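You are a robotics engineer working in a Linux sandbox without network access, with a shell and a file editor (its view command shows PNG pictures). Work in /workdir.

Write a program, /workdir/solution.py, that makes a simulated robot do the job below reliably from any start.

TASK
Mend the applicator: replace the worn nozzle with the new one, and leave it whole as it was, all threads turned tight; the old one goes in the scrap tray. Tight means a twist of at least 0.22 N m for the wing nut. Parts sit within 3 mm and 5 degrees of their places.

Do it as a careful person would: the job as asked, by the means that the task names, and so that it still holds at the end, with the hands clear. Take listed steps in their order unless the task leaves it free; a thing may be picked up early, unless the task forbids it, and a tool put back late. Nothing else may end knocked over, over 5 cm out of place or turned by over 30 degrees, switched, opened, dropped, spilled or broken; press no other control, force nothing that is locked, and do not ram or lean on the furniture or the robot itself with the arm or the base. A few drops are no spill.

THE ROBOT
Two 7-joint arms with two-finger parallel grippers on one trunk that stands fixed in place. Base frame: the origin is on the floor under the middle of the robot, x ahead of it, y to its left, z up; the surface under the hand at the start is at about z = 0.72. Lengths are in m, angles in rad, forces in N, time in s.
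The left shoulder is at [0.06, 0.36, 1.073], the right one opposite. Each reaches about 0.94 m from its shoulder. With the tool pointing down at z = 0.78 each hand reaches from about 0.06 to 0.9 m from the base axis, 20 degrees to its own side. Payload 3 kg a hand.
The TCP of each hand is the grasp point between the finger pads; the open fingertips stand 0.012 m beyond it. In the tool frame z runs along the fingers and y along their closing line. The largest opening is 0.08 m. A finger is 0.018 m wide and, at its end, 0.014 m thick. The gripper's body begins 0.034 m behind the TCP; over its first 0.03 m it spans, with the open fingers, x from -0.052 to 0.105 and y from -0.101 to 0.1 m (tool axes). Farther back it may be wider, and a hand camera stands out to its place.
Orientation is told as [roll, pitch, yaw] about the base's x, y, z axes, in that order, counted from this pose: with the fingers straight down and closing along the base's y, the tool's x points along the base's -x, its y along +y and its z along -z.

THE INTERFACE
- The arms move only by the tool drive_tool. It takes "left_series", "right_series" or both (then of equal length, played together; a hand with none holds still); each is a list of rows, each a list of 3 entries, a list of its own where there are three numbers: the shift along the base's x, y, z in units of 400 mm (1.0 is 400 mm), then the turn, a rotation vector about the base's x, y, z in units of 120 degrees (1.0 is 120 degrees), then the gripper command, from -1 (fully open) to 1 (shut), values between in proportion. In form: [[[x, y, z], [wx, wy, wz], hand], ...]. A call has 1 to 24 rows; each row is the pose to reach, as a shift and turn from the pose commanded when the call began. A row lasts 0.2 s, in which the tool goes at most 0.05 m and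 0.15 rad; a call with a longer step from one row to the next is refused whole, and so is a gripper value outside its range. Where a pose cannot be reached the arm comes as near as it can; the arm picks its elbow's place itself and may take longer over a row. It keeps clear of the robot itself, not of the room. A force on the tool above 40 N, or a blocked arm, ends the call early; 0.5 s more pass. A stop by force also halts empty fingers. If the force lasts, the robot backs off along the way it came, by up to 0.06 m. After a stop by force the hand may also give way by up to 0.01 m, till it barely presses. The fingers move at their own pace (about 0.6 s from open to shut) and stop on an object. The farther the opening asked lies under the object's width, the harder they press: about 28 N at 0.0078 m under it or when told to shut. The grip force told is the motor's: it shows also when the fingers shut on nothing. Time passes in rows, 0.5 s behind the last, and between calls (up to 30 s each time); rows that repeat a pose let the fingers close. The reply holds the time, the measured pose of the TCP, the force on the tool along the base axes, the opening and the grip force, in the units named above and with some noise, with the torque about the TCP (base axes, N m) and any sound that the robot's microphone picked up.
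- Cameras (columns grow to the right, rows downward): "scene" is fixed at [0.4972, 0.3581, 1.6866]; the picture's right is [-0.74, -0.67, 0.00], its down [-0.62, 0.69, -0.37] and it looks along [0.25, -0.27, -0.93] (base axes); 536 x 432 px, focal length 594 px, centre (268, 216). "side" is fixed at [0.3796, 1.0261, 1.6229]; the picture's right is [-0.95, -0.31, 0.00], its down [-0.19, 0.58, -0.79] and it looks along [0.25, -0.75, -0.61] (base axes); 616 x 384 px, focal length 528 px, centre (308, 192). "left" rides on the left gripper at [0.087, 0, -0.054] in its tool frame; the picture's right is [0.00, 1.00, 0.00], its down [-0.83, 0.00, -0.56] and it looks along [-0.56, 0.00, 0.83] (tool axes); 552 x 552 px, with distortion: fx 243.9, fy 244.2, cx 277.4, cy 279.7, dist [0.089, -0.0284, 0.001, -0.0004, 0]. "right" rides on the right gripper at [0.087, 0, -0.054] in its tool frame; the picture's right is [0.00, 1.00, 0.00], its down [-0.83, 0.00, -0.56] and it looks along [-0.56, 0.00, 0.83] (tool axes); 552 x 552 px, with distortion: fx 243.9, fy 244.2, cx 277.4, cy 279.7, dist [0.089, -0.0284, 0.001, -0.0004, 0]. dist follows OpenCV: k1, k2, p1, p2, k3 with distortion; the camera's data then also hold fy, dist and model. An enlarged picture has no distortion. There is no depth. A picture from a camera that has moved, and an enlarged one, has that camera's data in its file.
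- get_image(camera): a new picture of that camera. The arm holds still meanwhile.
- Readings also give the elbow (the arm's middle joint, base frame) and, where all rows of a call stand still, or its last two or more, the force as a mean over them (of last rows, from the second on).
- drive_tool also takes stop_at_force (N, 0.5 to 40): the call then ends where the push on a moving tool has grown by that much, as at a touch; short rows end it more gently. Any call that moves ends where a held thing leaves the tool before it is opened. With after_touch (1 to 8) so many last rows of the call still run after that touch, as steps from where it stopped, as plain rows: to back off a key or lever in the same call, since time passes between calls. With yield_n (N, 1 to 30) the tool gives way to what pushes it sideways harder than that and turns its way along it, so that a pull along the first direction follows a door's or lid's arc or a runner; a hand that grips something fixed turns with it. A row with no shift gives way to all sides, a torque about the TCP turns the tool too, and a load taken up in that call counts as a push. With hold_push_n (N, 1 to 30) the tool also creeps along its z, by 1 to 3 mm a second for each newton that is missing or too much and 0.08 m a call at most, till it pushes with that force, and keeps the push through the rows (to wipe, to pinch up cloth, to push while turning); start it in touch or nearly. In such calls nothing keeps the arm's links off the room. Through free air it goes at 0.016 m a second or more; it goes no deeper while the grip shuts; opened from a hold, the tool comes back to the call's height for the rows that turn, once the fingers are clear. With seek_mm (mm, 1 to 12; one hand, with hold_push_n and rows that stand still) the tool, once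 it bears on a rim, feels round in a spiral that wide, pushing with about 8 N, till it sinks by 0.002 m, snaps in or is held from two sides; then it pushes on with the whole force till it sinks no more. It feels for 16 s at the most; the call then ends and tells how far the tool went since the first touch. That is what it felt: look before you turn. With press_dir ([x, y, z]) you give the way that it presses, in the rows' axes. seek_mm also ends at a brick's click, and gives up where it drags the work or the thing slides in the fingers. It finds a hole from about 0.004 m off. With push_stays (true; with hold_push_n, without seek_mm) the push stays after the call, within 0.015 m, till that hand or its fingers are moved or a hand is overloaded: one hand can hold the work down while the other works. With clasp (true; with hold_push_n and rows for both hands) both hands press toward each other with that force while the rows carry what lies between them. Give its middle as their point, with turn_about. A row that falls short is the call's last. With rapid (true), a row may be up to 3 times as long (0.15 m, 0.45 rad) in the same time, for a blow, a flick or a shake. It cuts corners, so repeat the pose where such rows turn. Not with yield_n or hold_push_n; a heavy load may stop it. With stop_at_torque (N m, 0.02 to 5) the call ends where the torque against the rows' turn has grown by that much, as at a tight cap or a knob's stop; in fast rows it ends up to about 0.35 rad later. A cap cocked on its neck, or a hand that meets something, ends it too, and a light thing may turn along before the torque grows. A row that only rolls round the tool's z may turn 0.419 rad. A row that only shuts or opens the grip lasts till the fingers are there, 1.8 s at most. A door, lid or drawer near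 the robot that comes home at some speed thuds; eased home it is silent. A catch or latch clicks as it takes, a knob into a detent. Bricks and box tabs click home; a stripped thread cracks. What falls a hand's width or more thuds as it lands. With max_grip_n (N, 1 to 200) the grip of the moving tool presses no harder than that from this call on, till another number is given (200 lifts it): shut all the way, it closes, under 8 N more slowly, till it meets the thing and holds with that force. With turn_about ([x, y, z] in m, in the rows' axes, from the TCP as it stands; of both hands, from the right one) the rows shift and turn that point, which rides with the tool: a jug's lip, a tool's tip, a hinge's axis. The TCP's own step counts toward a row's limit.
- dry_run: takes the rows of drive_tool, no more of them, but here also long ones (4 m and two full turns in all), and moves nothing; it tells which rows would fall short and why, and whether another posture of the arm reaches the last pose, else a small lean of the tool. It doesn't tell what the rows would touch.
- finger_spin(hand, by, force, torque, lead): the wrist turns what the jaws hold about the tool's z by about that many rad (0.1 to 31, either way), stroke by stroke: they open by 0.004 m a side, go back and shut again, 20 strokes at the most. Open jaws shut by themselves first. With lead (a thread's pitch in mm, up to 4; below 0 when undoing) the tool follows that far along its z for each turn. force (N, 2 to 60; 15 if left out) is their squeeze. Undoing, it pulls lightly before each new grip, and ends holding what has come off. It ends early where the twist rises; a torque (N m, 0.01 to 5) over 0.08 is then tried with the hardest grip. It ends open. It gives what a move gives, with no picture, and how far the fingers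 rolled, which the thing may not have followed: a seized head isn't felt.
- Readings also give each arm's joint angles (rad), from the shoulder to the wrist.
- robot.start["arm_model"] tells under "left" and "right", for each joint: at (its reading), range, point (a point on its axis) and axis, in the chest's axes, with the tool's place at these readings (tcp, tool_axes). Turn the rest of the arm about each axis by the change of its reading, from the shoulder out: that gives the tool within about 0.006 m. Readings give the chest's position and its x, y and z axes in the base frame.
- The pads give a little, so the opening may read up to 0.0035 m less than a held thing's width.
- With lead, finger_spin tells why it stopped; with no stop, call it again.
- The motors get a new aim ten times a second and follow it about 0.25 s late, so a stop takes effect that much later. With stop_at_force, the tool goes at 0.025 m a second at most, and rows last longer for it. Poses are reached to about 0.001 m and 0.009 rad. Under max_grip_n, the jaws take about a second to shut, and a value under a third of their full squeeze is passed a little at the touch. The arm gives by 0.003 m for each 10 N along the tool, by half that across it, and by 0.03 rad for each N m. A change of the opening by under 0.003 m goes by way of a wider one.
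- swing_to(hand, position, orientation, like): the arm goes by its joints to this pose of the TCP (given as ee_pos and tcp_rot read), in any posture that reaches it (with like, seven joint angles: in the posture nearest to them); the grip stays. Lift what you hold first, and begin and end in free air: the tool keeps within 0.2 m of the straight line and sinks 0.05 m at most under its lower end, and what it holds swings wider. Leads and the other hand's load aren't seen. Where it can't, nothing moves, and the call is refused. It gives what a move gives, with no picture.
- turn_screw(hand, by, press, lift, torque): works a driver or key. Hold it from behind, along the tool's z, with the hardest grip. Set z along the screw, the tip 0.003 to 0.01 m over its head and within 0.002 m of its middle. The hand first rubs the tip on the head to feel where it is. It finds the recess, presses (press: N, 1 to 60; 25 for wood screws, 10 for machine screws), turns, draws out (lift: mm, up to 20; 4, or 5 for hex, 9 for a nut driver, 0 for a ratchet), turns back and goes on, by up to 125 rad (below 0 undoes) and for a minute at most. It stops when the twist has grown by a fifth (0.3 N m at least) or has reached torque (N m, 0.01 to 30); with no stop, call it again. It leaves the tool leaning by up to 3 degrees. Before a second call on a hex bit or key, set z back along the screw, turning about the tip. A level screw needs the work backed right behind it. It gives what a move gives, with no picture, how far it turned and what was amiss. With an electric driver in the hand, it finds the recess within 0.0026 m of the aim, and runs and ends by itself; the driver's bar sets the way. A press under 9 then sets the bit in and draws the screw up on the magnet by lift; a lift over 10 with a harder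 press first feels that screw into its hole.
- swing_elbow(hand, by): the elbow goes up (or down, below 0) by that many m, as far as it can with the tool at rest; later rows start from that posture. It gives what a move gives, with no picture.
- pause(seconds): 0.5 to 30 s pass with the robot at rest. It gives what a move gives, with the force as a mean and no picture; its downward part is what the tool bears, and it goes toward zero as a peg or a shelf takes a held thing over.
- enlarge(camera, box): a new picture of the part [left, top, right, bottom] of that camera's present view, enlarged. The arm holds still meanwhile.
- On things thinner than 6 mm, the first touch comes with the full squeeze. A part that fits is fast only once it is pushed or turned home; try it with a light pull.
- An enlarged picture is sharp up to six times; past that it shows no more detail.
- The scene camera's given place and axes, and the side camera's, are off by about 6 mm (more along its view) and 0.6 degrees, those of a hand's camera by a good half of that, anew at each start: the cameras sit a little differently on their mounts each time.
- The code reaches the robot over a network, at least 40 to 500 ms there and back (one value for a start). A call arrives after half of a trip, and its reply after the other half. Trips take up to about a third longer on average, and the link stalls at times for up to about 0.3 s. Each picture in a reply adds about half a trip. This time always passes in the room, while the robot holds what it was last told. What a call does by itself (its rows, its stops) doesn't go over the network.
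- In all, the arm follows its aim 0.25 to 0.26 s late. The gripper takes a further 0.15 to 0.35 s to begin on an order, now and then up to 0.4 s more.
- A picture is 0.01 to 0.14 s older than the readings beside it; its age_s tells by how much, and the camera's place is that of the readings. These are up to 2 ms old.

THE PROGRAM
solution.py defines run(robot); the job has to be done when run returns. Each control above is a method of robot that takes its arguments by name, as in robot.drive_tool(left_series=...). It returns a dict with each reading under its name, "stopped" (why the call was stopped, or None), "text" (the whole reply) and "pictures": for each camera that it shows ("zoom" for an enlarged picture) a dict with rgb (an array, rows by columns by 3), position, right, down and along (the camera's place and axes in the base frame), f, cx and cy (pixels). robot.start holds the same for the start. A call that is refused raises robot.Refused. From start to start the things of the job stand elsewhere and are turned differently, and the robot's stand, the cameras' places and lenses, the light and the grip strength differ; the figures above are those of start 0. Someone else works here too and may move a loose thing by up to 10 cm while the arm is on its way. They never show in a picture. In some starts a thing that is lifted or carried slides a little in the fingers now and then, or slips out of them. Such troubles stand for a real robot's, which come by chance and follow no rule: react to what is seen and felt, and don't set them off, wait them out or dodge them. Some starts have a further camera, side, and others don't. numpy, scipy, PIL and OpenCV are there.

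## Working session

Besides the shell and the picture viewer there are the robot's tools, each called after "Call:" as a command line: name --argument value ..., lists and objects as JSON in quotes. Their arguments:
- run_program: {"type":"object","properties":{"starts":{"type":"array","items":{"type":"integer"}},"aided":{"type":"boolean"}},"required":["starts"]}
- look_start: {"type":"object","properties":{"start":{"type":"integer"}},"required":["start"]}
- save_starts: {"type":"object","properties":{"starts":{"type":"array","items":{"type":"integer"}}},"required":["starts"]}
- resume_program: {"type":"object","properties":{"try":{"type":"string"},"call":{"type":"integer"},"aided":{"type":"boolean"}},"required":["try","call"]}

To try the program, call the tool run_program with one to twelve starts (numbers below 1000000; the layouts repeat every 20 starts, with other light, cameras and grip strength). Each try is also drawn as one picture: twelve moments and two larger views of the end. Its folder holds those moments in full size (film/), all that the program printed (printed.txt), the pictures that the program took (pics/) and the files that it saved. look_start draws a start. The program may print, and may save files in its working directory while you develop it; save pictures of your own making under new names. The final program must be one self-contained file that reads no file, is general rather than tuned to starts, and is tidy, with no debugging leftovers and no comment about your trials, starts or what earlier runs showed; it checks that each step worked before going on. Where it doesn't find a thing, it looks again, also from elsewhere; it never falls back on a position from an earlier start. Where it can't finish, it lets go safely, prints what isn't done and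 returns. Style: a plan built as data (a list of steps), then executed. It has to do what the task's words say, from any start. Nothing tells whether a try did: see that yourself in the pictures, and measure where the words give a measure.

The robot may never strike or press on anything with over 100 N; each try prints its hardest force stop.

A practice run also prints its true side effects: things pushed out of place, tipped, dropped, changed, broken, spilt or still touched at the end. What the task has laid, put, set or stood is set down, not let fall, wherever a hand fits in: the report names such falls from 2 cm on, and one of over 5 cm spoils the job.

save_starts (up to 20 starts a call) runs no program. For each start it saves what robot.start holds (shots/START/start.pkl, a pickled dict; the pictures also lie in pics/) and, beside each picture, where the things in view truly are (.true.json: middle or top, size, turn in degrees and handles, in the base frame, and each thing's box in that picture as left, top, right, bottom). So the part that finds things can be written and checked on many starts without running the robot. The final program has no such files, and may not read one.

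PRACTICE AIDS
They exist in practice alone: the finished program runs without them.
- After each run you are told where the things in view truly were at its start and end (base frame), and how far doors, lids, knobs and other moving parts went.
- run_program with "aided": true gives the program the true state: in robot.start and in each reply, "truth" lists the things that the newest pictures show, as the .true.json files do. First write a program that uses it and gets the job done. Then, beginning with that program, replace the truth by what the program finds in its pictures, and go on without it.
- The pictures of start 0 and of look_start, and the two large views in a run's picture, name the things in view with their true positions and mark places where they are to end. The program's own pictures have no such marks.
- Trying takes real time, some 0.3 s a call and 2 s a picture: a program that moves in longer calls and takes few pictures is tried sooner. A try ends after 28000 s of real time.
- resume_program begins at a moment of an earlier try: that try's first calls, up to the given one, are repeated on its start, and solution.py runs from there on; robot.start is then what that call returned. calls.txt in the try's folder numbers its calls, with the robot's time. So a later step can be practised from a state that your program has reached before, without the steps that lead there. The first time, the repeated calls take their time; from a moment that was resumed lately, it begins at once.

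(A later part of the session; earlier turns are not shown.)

View /workdir/view/m.png

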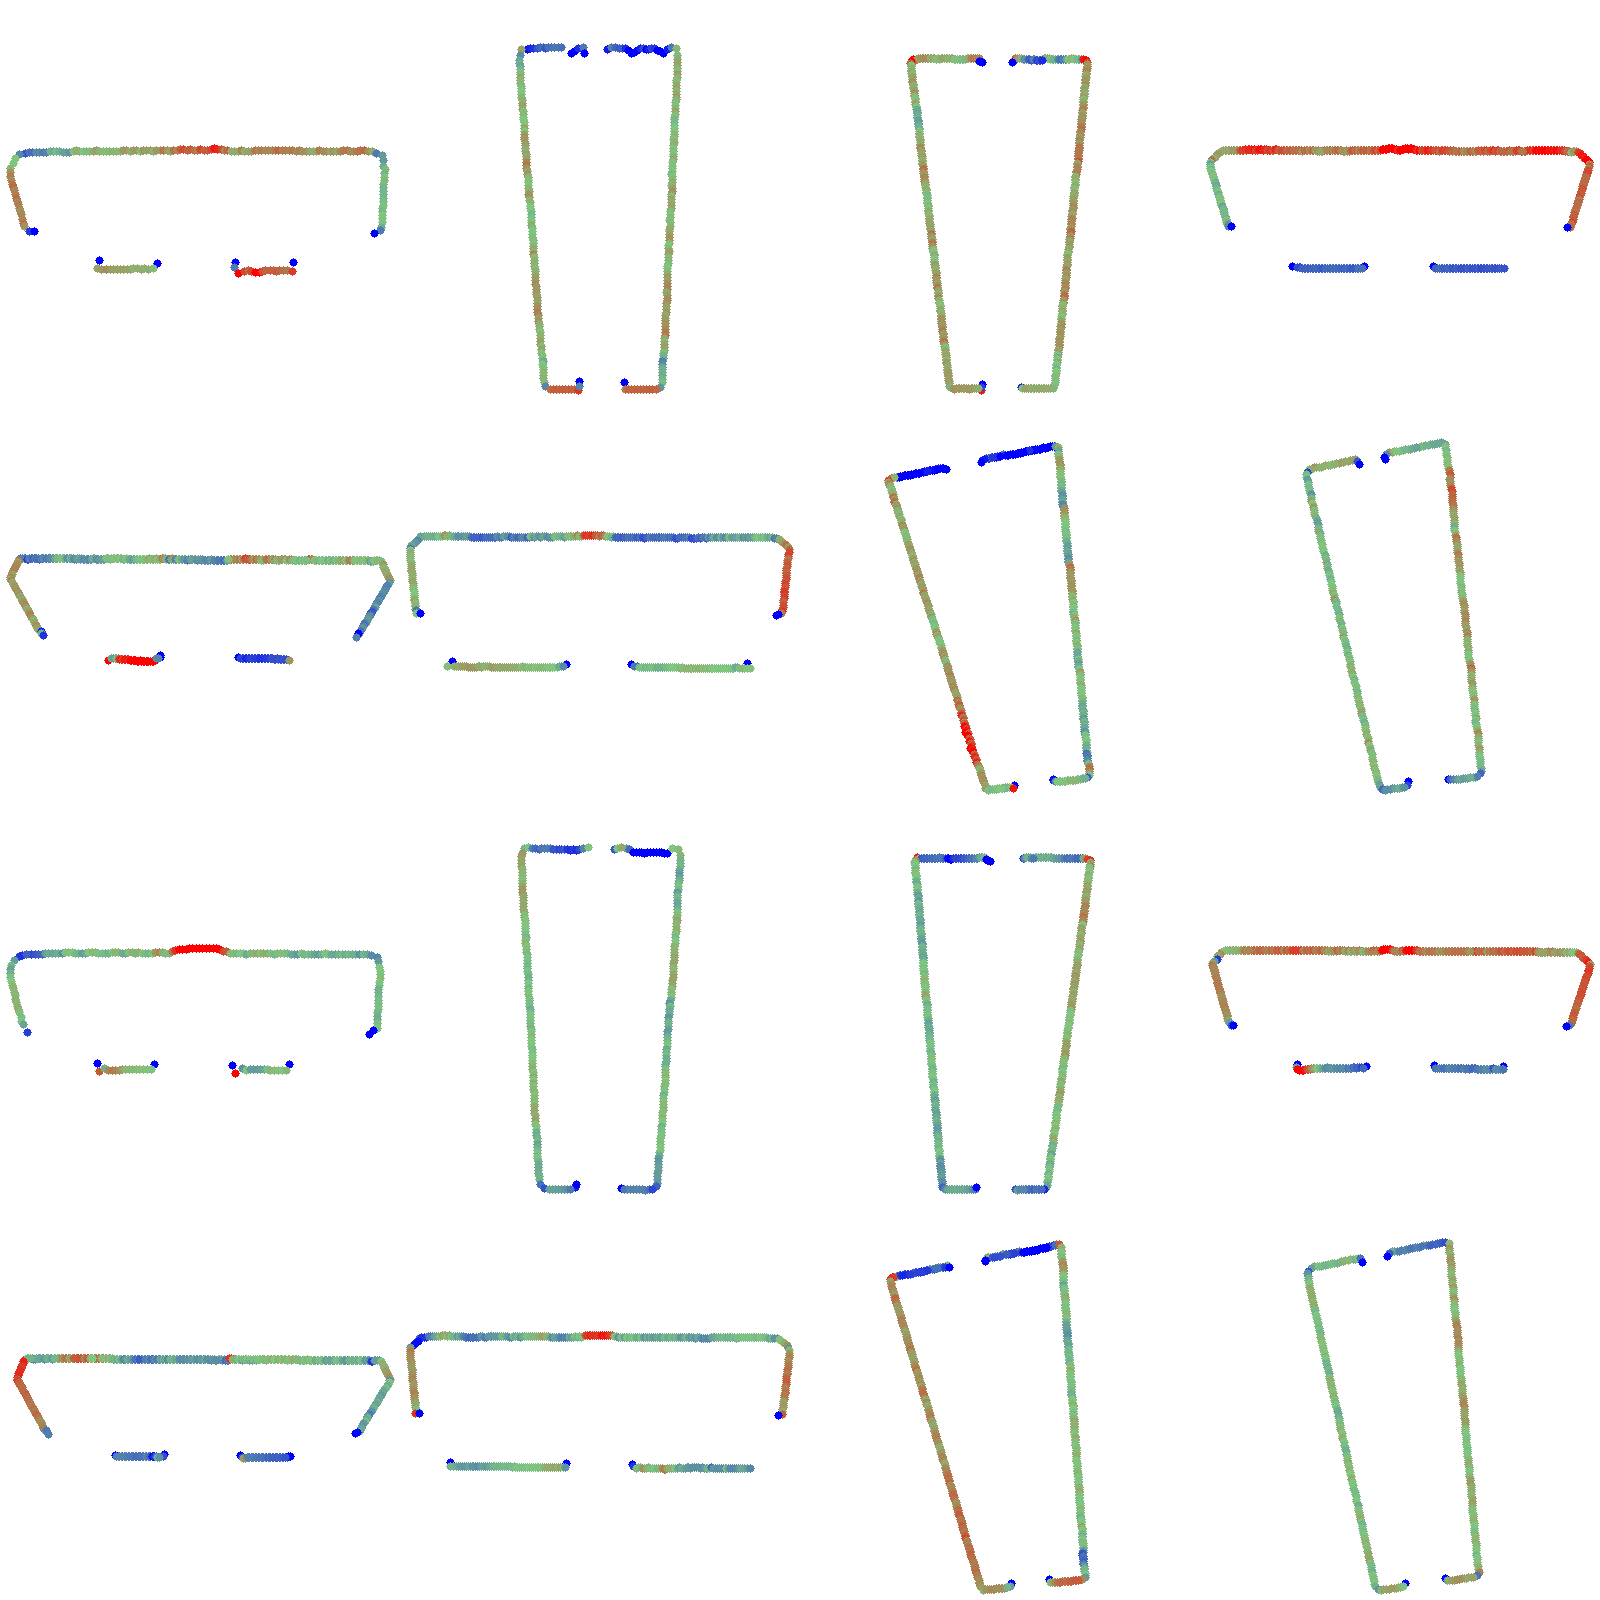

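```bash
cd /workdir && ls && ls src runs && cat src/a_head.py && cat src/b_vision.py
```

```text
exp1.py
exp2.py
exp3.py
exp4.py
exp5.py
exp6.py
exp7.py
lib_dev.py
mos.py
pics
runs
shots
solution.py
src
start0
t2.py
t3.py
tcal.py
view
runs:
002_start0
003_start0
004_start0
005_start0
006_start0
007_start0
008_start1
008_start10
008_start13
008_start15
008_start16
008_start8

src:
a_head.py
b_vision.py
"""Replace the worn nozzle of the mortar applicator and put the old one in the scrap tray.

The left hand does the work. Its camera is calibrated on the blue clamp plate; every part is
found by fitting its outline to the pictures, and every move is checked against a height map
of the bench. PLAN, at the end of the file, lists the steps.
"""
from dataclasses import dataclass

import cv2
import numpy as np
from scipy import ndimage
from scipy.optimize import least_squares
from scipy.spatial.transform import Rotation

PI = np.pi
UP = np.array([0.0, 0.0, 1.0])


class Trouble(Exception):
    """A step could not be carried out."""


# ---------------------------------------------------------------- poses and shapes

def pose(at=(0, 0, 0), yaw=0.0, pitch=0.0, roll=0.0):
    """A 4x4 pose, turned about the base's x, y and z in that order."""
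    frame = np.eye(4)
    frame[:3, :3] = Rotation.from_euler('xyz', [roll, pitch, yaw]).as_matrix()
    frame[:3, 3] = at
    return frame


def nudge(change):
    """The pose for a shift (first three numbers) and a rotation vector (last three)."""
    frame = np.eye(4)
    frame[:3, :3] = cv2.Rodrigues(np.array(change[3:6], float))[0]
    frame[:3, 3] = change[:3]
    return frame


def shifted(frame, by):
    frame = frame.copy()
    frame[:3, 3] += by
    return frame


def carry(frame, points):
    return np.asarray(points) @ frame[:3, :3].T + frame[:3, 3]


def heading(frame):
    """The yaw of a frame, taken from its y axis (for the hand: the closing line)."""
    return float(np.arctan2(-frame[0, 1], frame[1, 1]))


def lean(frame):
    """The angle between a frame's z axis and the vertical."""
    return float(np.arccos(np.clip(frame[2, 2], -1, 1)))


def wrap(angle, period=2 * PI):
    return (angle + period / 2) % period - period / 2


def apart(a, b):
    """The level distance between two poses."""
    return float(np.linalg.norm(a[:2, 3] - b[:2, 3]))


def box(xs, ys, zs):
    return np.array([(x, y, z) for x in xs for y in ys for z in zs], float)


def turned(*profile, centre=(0.0, 0.0)):
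    """The corners of a convex turned body given by (z, radius) pairs."""
    angles = np.linspace(0, 2 * PI, 28, endpoint=False)
    return np.array([(centre[0] + r * np.cos(a), centre[1] + r * np.sin(a), z)
                     for z, r in profile for a in angles])


def rounded_box(half_x, half_y, radius, zs):
    return np.vstack([turned(*[(z, radius) for z in zs], centre=(sx * (half_x - radius), sy * (half_y - radius)))
                      for sx in (-1, 1) for sy in (-1, 1)])


# A shape is a list of convex pieces. Its frame stands on the middle of its underside, with x
# along the plate's length or the nut's wings.
PLATE = [box((-0.072, 0.072), (-0.026, 0.026), (0, 0.012))]
NOZZLE = [turned((0, 0.0135), (0.009, 0.0135)),
          turned((0.009, 0.025), (0.015, 0.025)),
          turned((0.015, 0.016), (0.041, 0.016), (0.061, 0.0105))]
NUT = [turned((0, 0.009), (0.022, 0.009)),
       box((-0.019, 0.019), (-0.0035, 0.0035), (0.010, 0.026))]
TRAY = [rounded_box(0.060, 0.065, 0.010, (0, 0.030))]


# ---------------------------------------------------------------- pictures

def finger_pieces(opening):
    """The two fingers in the hand's frame (origin at the TCP, z back toward the wrist)."""
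    gap = opening / 2
    finger = np.vstack([box((-0.009, 0.009), (gap, gap + 0.014), (-0.012, 0.009)),
                        box((-0.011, 0.011), (gap, gap + 0.026), (0.036,))])
    return [finger, finger * [1, -1, 1]]


class View:
    """One picture with its camera, and what can be measured in it."""

    def __init__(self, picture, mount=np.eye(4), hand=None, opening=0.0):
        self.sharp = picture['rgb'].astype(np.float32)
        self.rgb = cv2.GaussianBlur(self.sharp, (0, 0), 0.7)
        self.size = self.rgb.shape[:2]
        self.focal = np.array([picture['f'], picture.get('fy', picture['f'])])
        self.centre = np.array([picture['cx'], picture['cy']]) - 0.5
        self.dist = np.array(picture.get('dist', np.zeros(5)), float)
        axes = np.column_stack([picture[name] for name in ('right', 'down', 'along')])
        self.told = np.eye(4)
        self.told[:3, :3] = Rotation.from_matrix(axes).as_matrix()
        self.told[:3, 3] = picture['position']
        self.hand, self.opening = hand, opening
        self.maps = {}
        self.set_mount(mount)

    def set_mount(self, mount):
        """Apply the camera's correction and mark the pixels that the hand itself hides."""
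        self.camera = self.told @ mount
        self.blind = np.ones(self.size, bool)
        self.blind[3:-3, 3:-3] = False
        if self.hand is not None:
            self.blind |= self.draw(finger_pieces(self.opening), self.hand, grow=6)
            self.blind[int(self.project(carry(self.hand, [(-0.024, 0, 0.030)]))[0, 1]):] = True

    def project(self, points, camera=None):
        camera = self.camera if camera is None else camera
        local = (np.asarray(points) - camera[:3, 3]) @ camera[:3, :3]
        x, y = (local[:, :2] / np.maximum(local[:, 2:], 1e-3)).T
        k1, k2, p1, p2, k3 = self.dist
        r2 = np.minimum(x * x + y * y, 2.8)
        radial = 1 + r2 * (k1 + r2 * (k2 + r2 * k3))
        bent = np.column_stack([x * radial + 2 * p1 * x * y + p2 * (r2 + 2 * x * x),
                                y * radial + p1 * (r2 + 2 * y * y) + 2 * p2 * x * y])
        return np.clip(bent * self.focal + self.centre, -5000, 5000)

    def straighten(self, pixels):
        """Pixels as points on the ideal image plane at distance 1."""
        matrix = np.array([[self.focal[0], 0, self.centre[0]], [0, self.focal[1], self.centre[1]], [0, 0, 1]])
        return cv2.undistortPoints(np.array(pixels, float).reshape(-1, 1, 2), matrix, self.dist).reshape(-1, 2)

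    def on_level(self, pixel, z):
        """Where the ray through a pixel meets the level z."""
        ray = self.camera[:3, :3] @ np.append(self.straighten([pixel])[0], 1)
        return self.camera[:3, 3] + ray * (z - self.camera[2, 3]) / min(ray[2], -0.05)

    def draw(self, shape, frame, grow=0):
        """The pixels that a shape covers."""
        canvas = np.zeros(self.size, np.uint8)
        for piece in shape:
            hull = cv2.convexHull(self.project(carry(frame, piece)).astype(np.float32))
            cv2.fillConvexPoly(canvas, np.round(hull * 16).astype(np.int32), 1, shift=4)
        if grow:
            canvas = cv2.dilate(canvas, cv2.getStructuringElement(cv2.MORPH_ELLIPSE, (2 * grow + 1,) * 2))
        return canvas > 0

    def gaps(self, edge, shape, frame, camera=None):
        """How far, in pixels, straightened edge points lie outside a shape's outline."""
        camera = self.camera if camera is None else camera
        least = np.full(len(edge), np.inf)
        for piece in shape:
            local = (carry(frame, piece) - camera[:3, 3]) @ camera[:3, :3]
            flat = local[:, :2] / np.maximum(local[:, 2:], 5e-3)
            hull = flat[cv2.convexHull(flat.astype(np.float32), returnPoints=False)[:, 0]]
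            sides = np.roll(hull, -1, axis=0) - hull
            normals = sides[:, ::-1] * [1, -1] / (np.linalg.norm(sides, axis=1, keepdims=True) + 1e-12)
            least = np.minimum(least, (edge @ normals.T - (hull * normals).sum(1)).max(1))
        return least * self.focal[0]

    def colour(self, name):
        """A map that is above zero on pixels of this colour."""
        if name not in self.maps:
            self.maps[name] = COLOURS[name](*np.moveaxis(self.rgb, 2, 0))
        return self.maps[name]


COLOURS = {
    'blue': lambda r, g, b: b - 1.55 * r - 8,
    'orange': lambda r, g, b: np.minimum(np.minimum(0.36 * r - b, 0.66 * r - g), (g - b) - 0.10 * r) - 3,
    'red': lambda r, g, b: np.minimum(0.58 * r - g, 0.12 * r - (g - b)) - 2,
}


def edge_of(view, region, most=300):
    """Points on a region's outer border, each set where the colour is halfway across the edge."""
    inside = ndimage.binary_fill_holes(region)
    border = inside & ~ndimage.binary_erosion(inside) & ~ndimage.binary_dilation(view.blind, iterations=3)
    rows, cols = np.nonzero(border)
    if len(rows) < 12:
        return np.zeros((0, 2))
    keep = np.linspace(0, len(rows) - 1, min(most, len(rows))).astype(int)
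    rows, cols = rows[keep], cols[keep]
    smooth = cv2.GaussianBlur(inside.astype(np.float32), (0, 0), 2)
    outward = -np.column_stack([slope[rows, cols] for slope in np.gradient(smooth)[::-1]])
    outward /= np.linalg.norm(outward, axis=1, keepdims=True) + 1e-9
    points = np.column_stack([cols, rows]) + 0.8 * outward
    steps = np.linspace(-2.5, 2.5, 11)
    for _ in range(2):
        across = (points[:, None] + steps[:, None] * outward[:, None]).astype(np.float32)
        profile = cv2.remap(view.sharp, across[..., 0], across[..., 1], cv2.INTER_LINEAR)
        contrast = profile[:, :1] - profile[:, -1:]
        share = ((profile - profile[:, -1:]) * contrast).sum(2) / ((contrast ** 2).sum(2) + 1)
        width = (share[:, 1:] + share[:, :-1]).sum(1) / 2 * (steps[1] - steps[0])
        points += np.clip(steps[0] + width, -1.2, 1.2)[:, None] * outward
    return view.straighten(points)
```

```bash
cd /workdir && cat lib_dev.py && cat tcal.py && cat exp7.py && cat mos.py
```

```text
import numpy as np, pickle, cv2
from scipy.spatial.transform import Rotation as Rot
class H:
    def __init__(s, robot, hand='left'):
        s.r=robot; s.h=hand; s.last=robot.start; s.g=1-2*robot.start[hand+'_grip_width']/0.08; s.g=float(np.clip(s.g,-1,1))
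        if robot.start[hand+'_grip_force']>5: s.g=1.0
        s.sync()
    def sync(s): s.cp=s.pos(); s.cr=s.rot()
    def pos(s): return np.array(s.last[s.h+'_ee_pos'],float)
    def rot(s): return Rot.from_euler('xyz', s.last[s.h+'_tcp_rot'])
    def tr(s,name):
        return [(t['centre'],t['yaw'],t['tilt']) for t in s.last.get('truth',[]) if t['name']==name]
    def show(s,tag,name=None):
        l=s.last; h=s.h
        extra=[x for x in l['text'].split('\n') if not x.startswith(('left','right','chest','time_s'))]
        print(tag, 't',l.get('time_s'), 'p',l[h+'_ee_pos'],'r',l[h+'_tcp_rot'],'F',l[h+'_wrist_force'],'T',l[h+'_wrist_torque'],'w',l[h+'_grip_width'],'gf',l[h+'_grip_force'],'stop',(l['stopped'] or '')[:60],[x[:150] for x in extra if x!=l['stopped']] or '', s.tr(name) if name else '')
    def rows(s, rows, **kw):
        s.last=s.r.drive_tool(**{s.h+'_series':rows}, **kw); return s.last
    def rel(s, d, rv=(0,0,0), g=None, step=0.04, rstep=0.14, hold=0, **kw):
        if g is not None: s.g=g
        d=np.array(d,float); rv=np.array(rv,float)
        n=int(max(1,np.ceil(np.linalg.norm(d)/step),np.ceil(np.linalg.norm(rv)/rstep)))
        while n+hold>24:
            f=20/n
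            s.rel(d*f,rv*f,step=step*1.001,rstep=rstep*1.001,**kw)
            if s.last['stopped']: return s.last
            d=d*(1-f); rv=rv*(1-f); n-=20
        rows=[[list(d*min(i,n)/n/0.4), list(rv*min(i,n)/n/np.radians(120)), s.g] for i in range(1,n+1+hold)]
        s.rows(rows, **kw)
        f=1.0
        if s.last['stopped']:
            if np.linalg.norm(rv)>0.01: f=(s.rot()*s.cr.inv()).as_euler('zyx')[0]/rv[2]
            elif np.linalg.norm(d)>0: f=(s.pos()-s.cp)@d/(d@d)
        s.cp=s.cp+d*f; s.cr=Rot.from_rotvec(rv*f)*s.cr
        if 'hold_push_n' in kw: s.cp[2]=s.pos()[2]-0.0003*kw['hold_push_n']
        if 'seek_mm' in kw: s.cp[:2]=s.pos()[:2]
        if np.linalg.norm(s.last[s.h+'_wrist_force'])<2 and not s.last['stopped']: s.cp+=0.2*(s.pos()-s.cp)
        return s.last
    def go(s,p,rpy=(0,0,0),g=None,**kw):
        rv=(Rot.from_euler('xyz',rpy)*s.cr.inv()).as_rotvec()
        return s.rel(np.array(p)-s.cp,rv,g,**kw)
    def fine(s,p,rpy,n=3,tol=0.0003):
        for i in range(n):
            e=np.array(p)-s.pos()
            if np.linalg.norm(e)<tol: break
            s.rel(e,(Rot.from_euler('xyz',rpy)*s.rot().inv()).as_rotvec(),hold=1); s.show('  fine')
    def width(s,w,**kw):
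        return s.rel((0,0,0),g=float(1-2*w/0.08),**kw)
    def pic(s,name,cam=None,box=None):
        cam=cam or s.h
        r=s.r.get_image(camera=cam) if box is None else s.r.enlarge(camera=cam,box=[int(b) for b in box])
        p=r['pictures'][cam if box is None else 'zoom']
        cv2.imwrite(name+'.png',p['rgb'][:,:,::-1]); 
        pickle.dump((p,{k:v for k,v in s.last.items() if k!='pictures'}, r.get('truth')),open(name+'.pkl','wb'))
        return r
import pickle,glob,sys,time
exec(open('src/a_head.py').read()+open('src/b_vision.py').read())
def load(f,mount=np.eye(4)):
    p,l,t=pickle.load(open(f,'rb'))
    r=l['left_tcp_rot']
    hand=pose(l['left_ee_pos'],r[2],r[1],r[0]) if 'dist' in p else None
    return View(p,mount,hand,l['left_grip_width']),t
def calib(views,P0):
    edges=[]
    for v in views:
        lv=v.colour('blue'); m=(lv>0)&v.draw(PLATE,P0,grow=14)&~v.blind
        m=ndimage.binary_opening(m)
        edges.append(edge_of(v,m))
    def res(x):
        F=P0@nudge([x[0],x[1],x[2],0,0,x[3]]); M=nudge(x[4:10])
        return np.concatenate([v.gaps(e,PLATE,F,v.told@M)-x[10] for v,e in zip(views,edges)]+[x[4:7]/0.005,x[7:10]/0.008])
    x=np.zeros(11); sc=[1e-3]*3+[1e-2]+[1e-3]*3+[4e-3]*3+[1]
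    for fs in (4,1,0.4):
        x=least_squares(res,x,loss='cauchy',f_scale=fs,x_scale=sc,max_nfev=30).x
    r=res(x)
    return P0@nudge([x[0],x[1],x[2],0,0,x[3]]),nudge(x[4:10]),x,r
if __name__=='__main__':
  for R in sorted(glob.glob('runs/008*')):
    vs=[load(f'{R}/s{i}.pkl') for i in range(10)]
    c=[t for t in vs[5][1] if t['name']=='clamp plate'][0]['centre']
    P0=pose((c[0]+0.002,c[1]-0.002,0.788),-PI/2)
    for idx in ([0,3,4,5,6,7,8,9],[0,3,4,6,8],[4,5,6,7,8]):
        t0=time.time()
        F,M,x,r=calib([vs[i][0] for i in idx],P0)
        print(R,len(idx),np.round((F[:3,3]-[c[0],c[1],0.788])*1000,2),round(np.degrees(heading(F))+90,2),'mount',np.round(x[4:7]*1000,1),np.round(np.degrees(x[7:10]),2),'bias',round(x[10],2),'med',np.median(abs(r)).round(2),'in',(abs(r)<1).mean().round(2),round(time.time()-t0,1))
    pickle.dump(M,open(R+'/mount.pkl','wb'))
Z=np.array([0,0,1.0]); P=np.pi
def run(robot):
    h=H(robot); r=H(robot,'right')
    T={t['name']:np.array(t.get('centre',t.get('top'))) for t in robot.start['truth']}
    ax,ay,_=T['clamp plate']
    r.go((0.35,-0.5,1.05)); h.pic('scene','scene')
    L=[((0.60,ay+0.05,1.0),(0,0,0)),((0.60,ay-0.22,1.0),(0,0,0)),((0.70,ay-0.17,0.98),(0,0,-P/2)),((0.74,ay+0.05,0.98),(0,0,-P/2)),
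       ((ax,ay,0.88),(0,0,-P/2)),((ax,ay,0.88),(0,0,0)),((ax-0.02,ay,0.88),(0,-0.35,0)),((ax-0.03,ay,0.89),(0,0.35,0)),((ax,ay,0.88),(0,0,1.4)),((0.74,ay,0.98),(0,0,1.4))]
    for i,(p,e) in enumerate(L):
        h.go(p,e,hold=1,rstep=0.145); h.pic(f's{i}')
        if np.linalg.norm(h.pos()-p)>0.003: h.show(f'short {i}')
    n=T['new nozzle']; d=n[:2]-[0.06,0.36]; az=np.arctan2(d[1],d[0]); rr=np.hypot(*d)
    p=np.r_[n[:2]-d/rr*max(0,rr-0.77),0.87]
    h.go((p[0],p[1],0.95),(0,0,az)); h.go(p,(0,0,az),hold=1); h.pic('nz')
    print(robot.dry_run(left_series=[[[0.3,-0.3,0],[0,0,0],-1]])['text'])
import sys, cv2, numpy as np
out=sys.argv[1]; cols=int(sys.argv[2]); fs=sys.argv[3:]
ims=[cv2.imread(f) for f in fs]
H=max(i.shape[0] for i in ims); W=max(i.shape[1] for i in ims)
t=[]
for f,i in zip(fs,ims):
    c=np.zeros((H,W,3),np.uint8); c[:i.shape[0],:i.shape[1]]=i
    cv2.putText(c,f.split('/')[-1],(4,16),0,0.55,(0,255,255),2); t.append(c)
while len(t)%cols: t.append(np.zeros_like(t[0]))
cv2.imwrite(out,np.vstack([np.hstack(t[i:i+cols]) for i in range(0,len(t),cols)]))
```

```bash
cd /workdir && python mos.py view/m1.png 3 runs/008_start1/s{0,1,2,3,4,5}.png && python mos.py view/m2.png 3 runs/005_start0/e{0,1,2,3,4,5}.png && python mos.py view/m3.png 3 runs/005_start0/e{6,7,8,9}.png runs/005_start0/f{0,1}.png && ls runs/002_start0 runs/005_start0 runs/007_start0 runs/008_start1
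```

```text
runs/002_start0:
a1.pkl
a1.png
a2.pkl
a2.png
a2z.pkl
a2z.png
a3.pkl
a3.png
a4.pkl
a4.png
a5.pkl
a5.png
a6.pkl
a6.png
a7.pkl
a7.png
app_scene.pkl
app_scene.png
app_side.pkl
app_side.png
calls.txt
film
film.png
leaf_scene.pkl
leaf_scene.png
leaf_side.pkl
leaf_side.png
pics
printed.txt
solution.py

runs/005_start0:
calls.txt
e0.pkl
e0.png
e1.pkl
e1.png
e2.pkl
e2.png
e2z.pkl
e2z.png
e3.pkl
e3.png
e4.pkl
e4.png
e4s.pkl
e4s.png
e5.pkl
e5.png
e6.pkl
e6.png
e7.pkl
e7.png
e7s.pkl
e7s.png
e7z.pkl
e7z.png
e8.pkl
e8.png
e9.pkl
e9.png
e9s.pkl
e9s.png
f0.pkl
f0.png
f1.pkl
f1.png
f1s.pkl
f1s.png
f1z.pkl
f1z.png
film
film.png
pics
printed.txt
solution.py

runs/007_start0:
calls.txt
film
film.png
g0.pkl
g0.png
g00.pkl
g00.png
g1.pkl
g1.png
g2.pkl
g2.png
g3.pkl
g3.png
g4.pkl
g4.png
g5.pkl
g5.png
g6.pkl
g6.png
g7.pkl
g7.png
g8.pkl
g8.png
n.pkl
n.png
pics
printed.txt
solution.py

runs/008_start1:
calls.txt
film
film.png
mount.pkl
nz.pkl
nz.png
pics
printed.txt
s0.pkl
s0.png
s1.pkl
s1.png
s2.pkl
s2.png
s3.pkl
s3.png
s4.pkl
s4.png
s5.pkl
s5.png
s6.pkl
s6.png
s7.pkl
s7.png
s8.pkl
s8.png
s9.pkl
s9.png
scene.pkl
scene.png
solution.py
```

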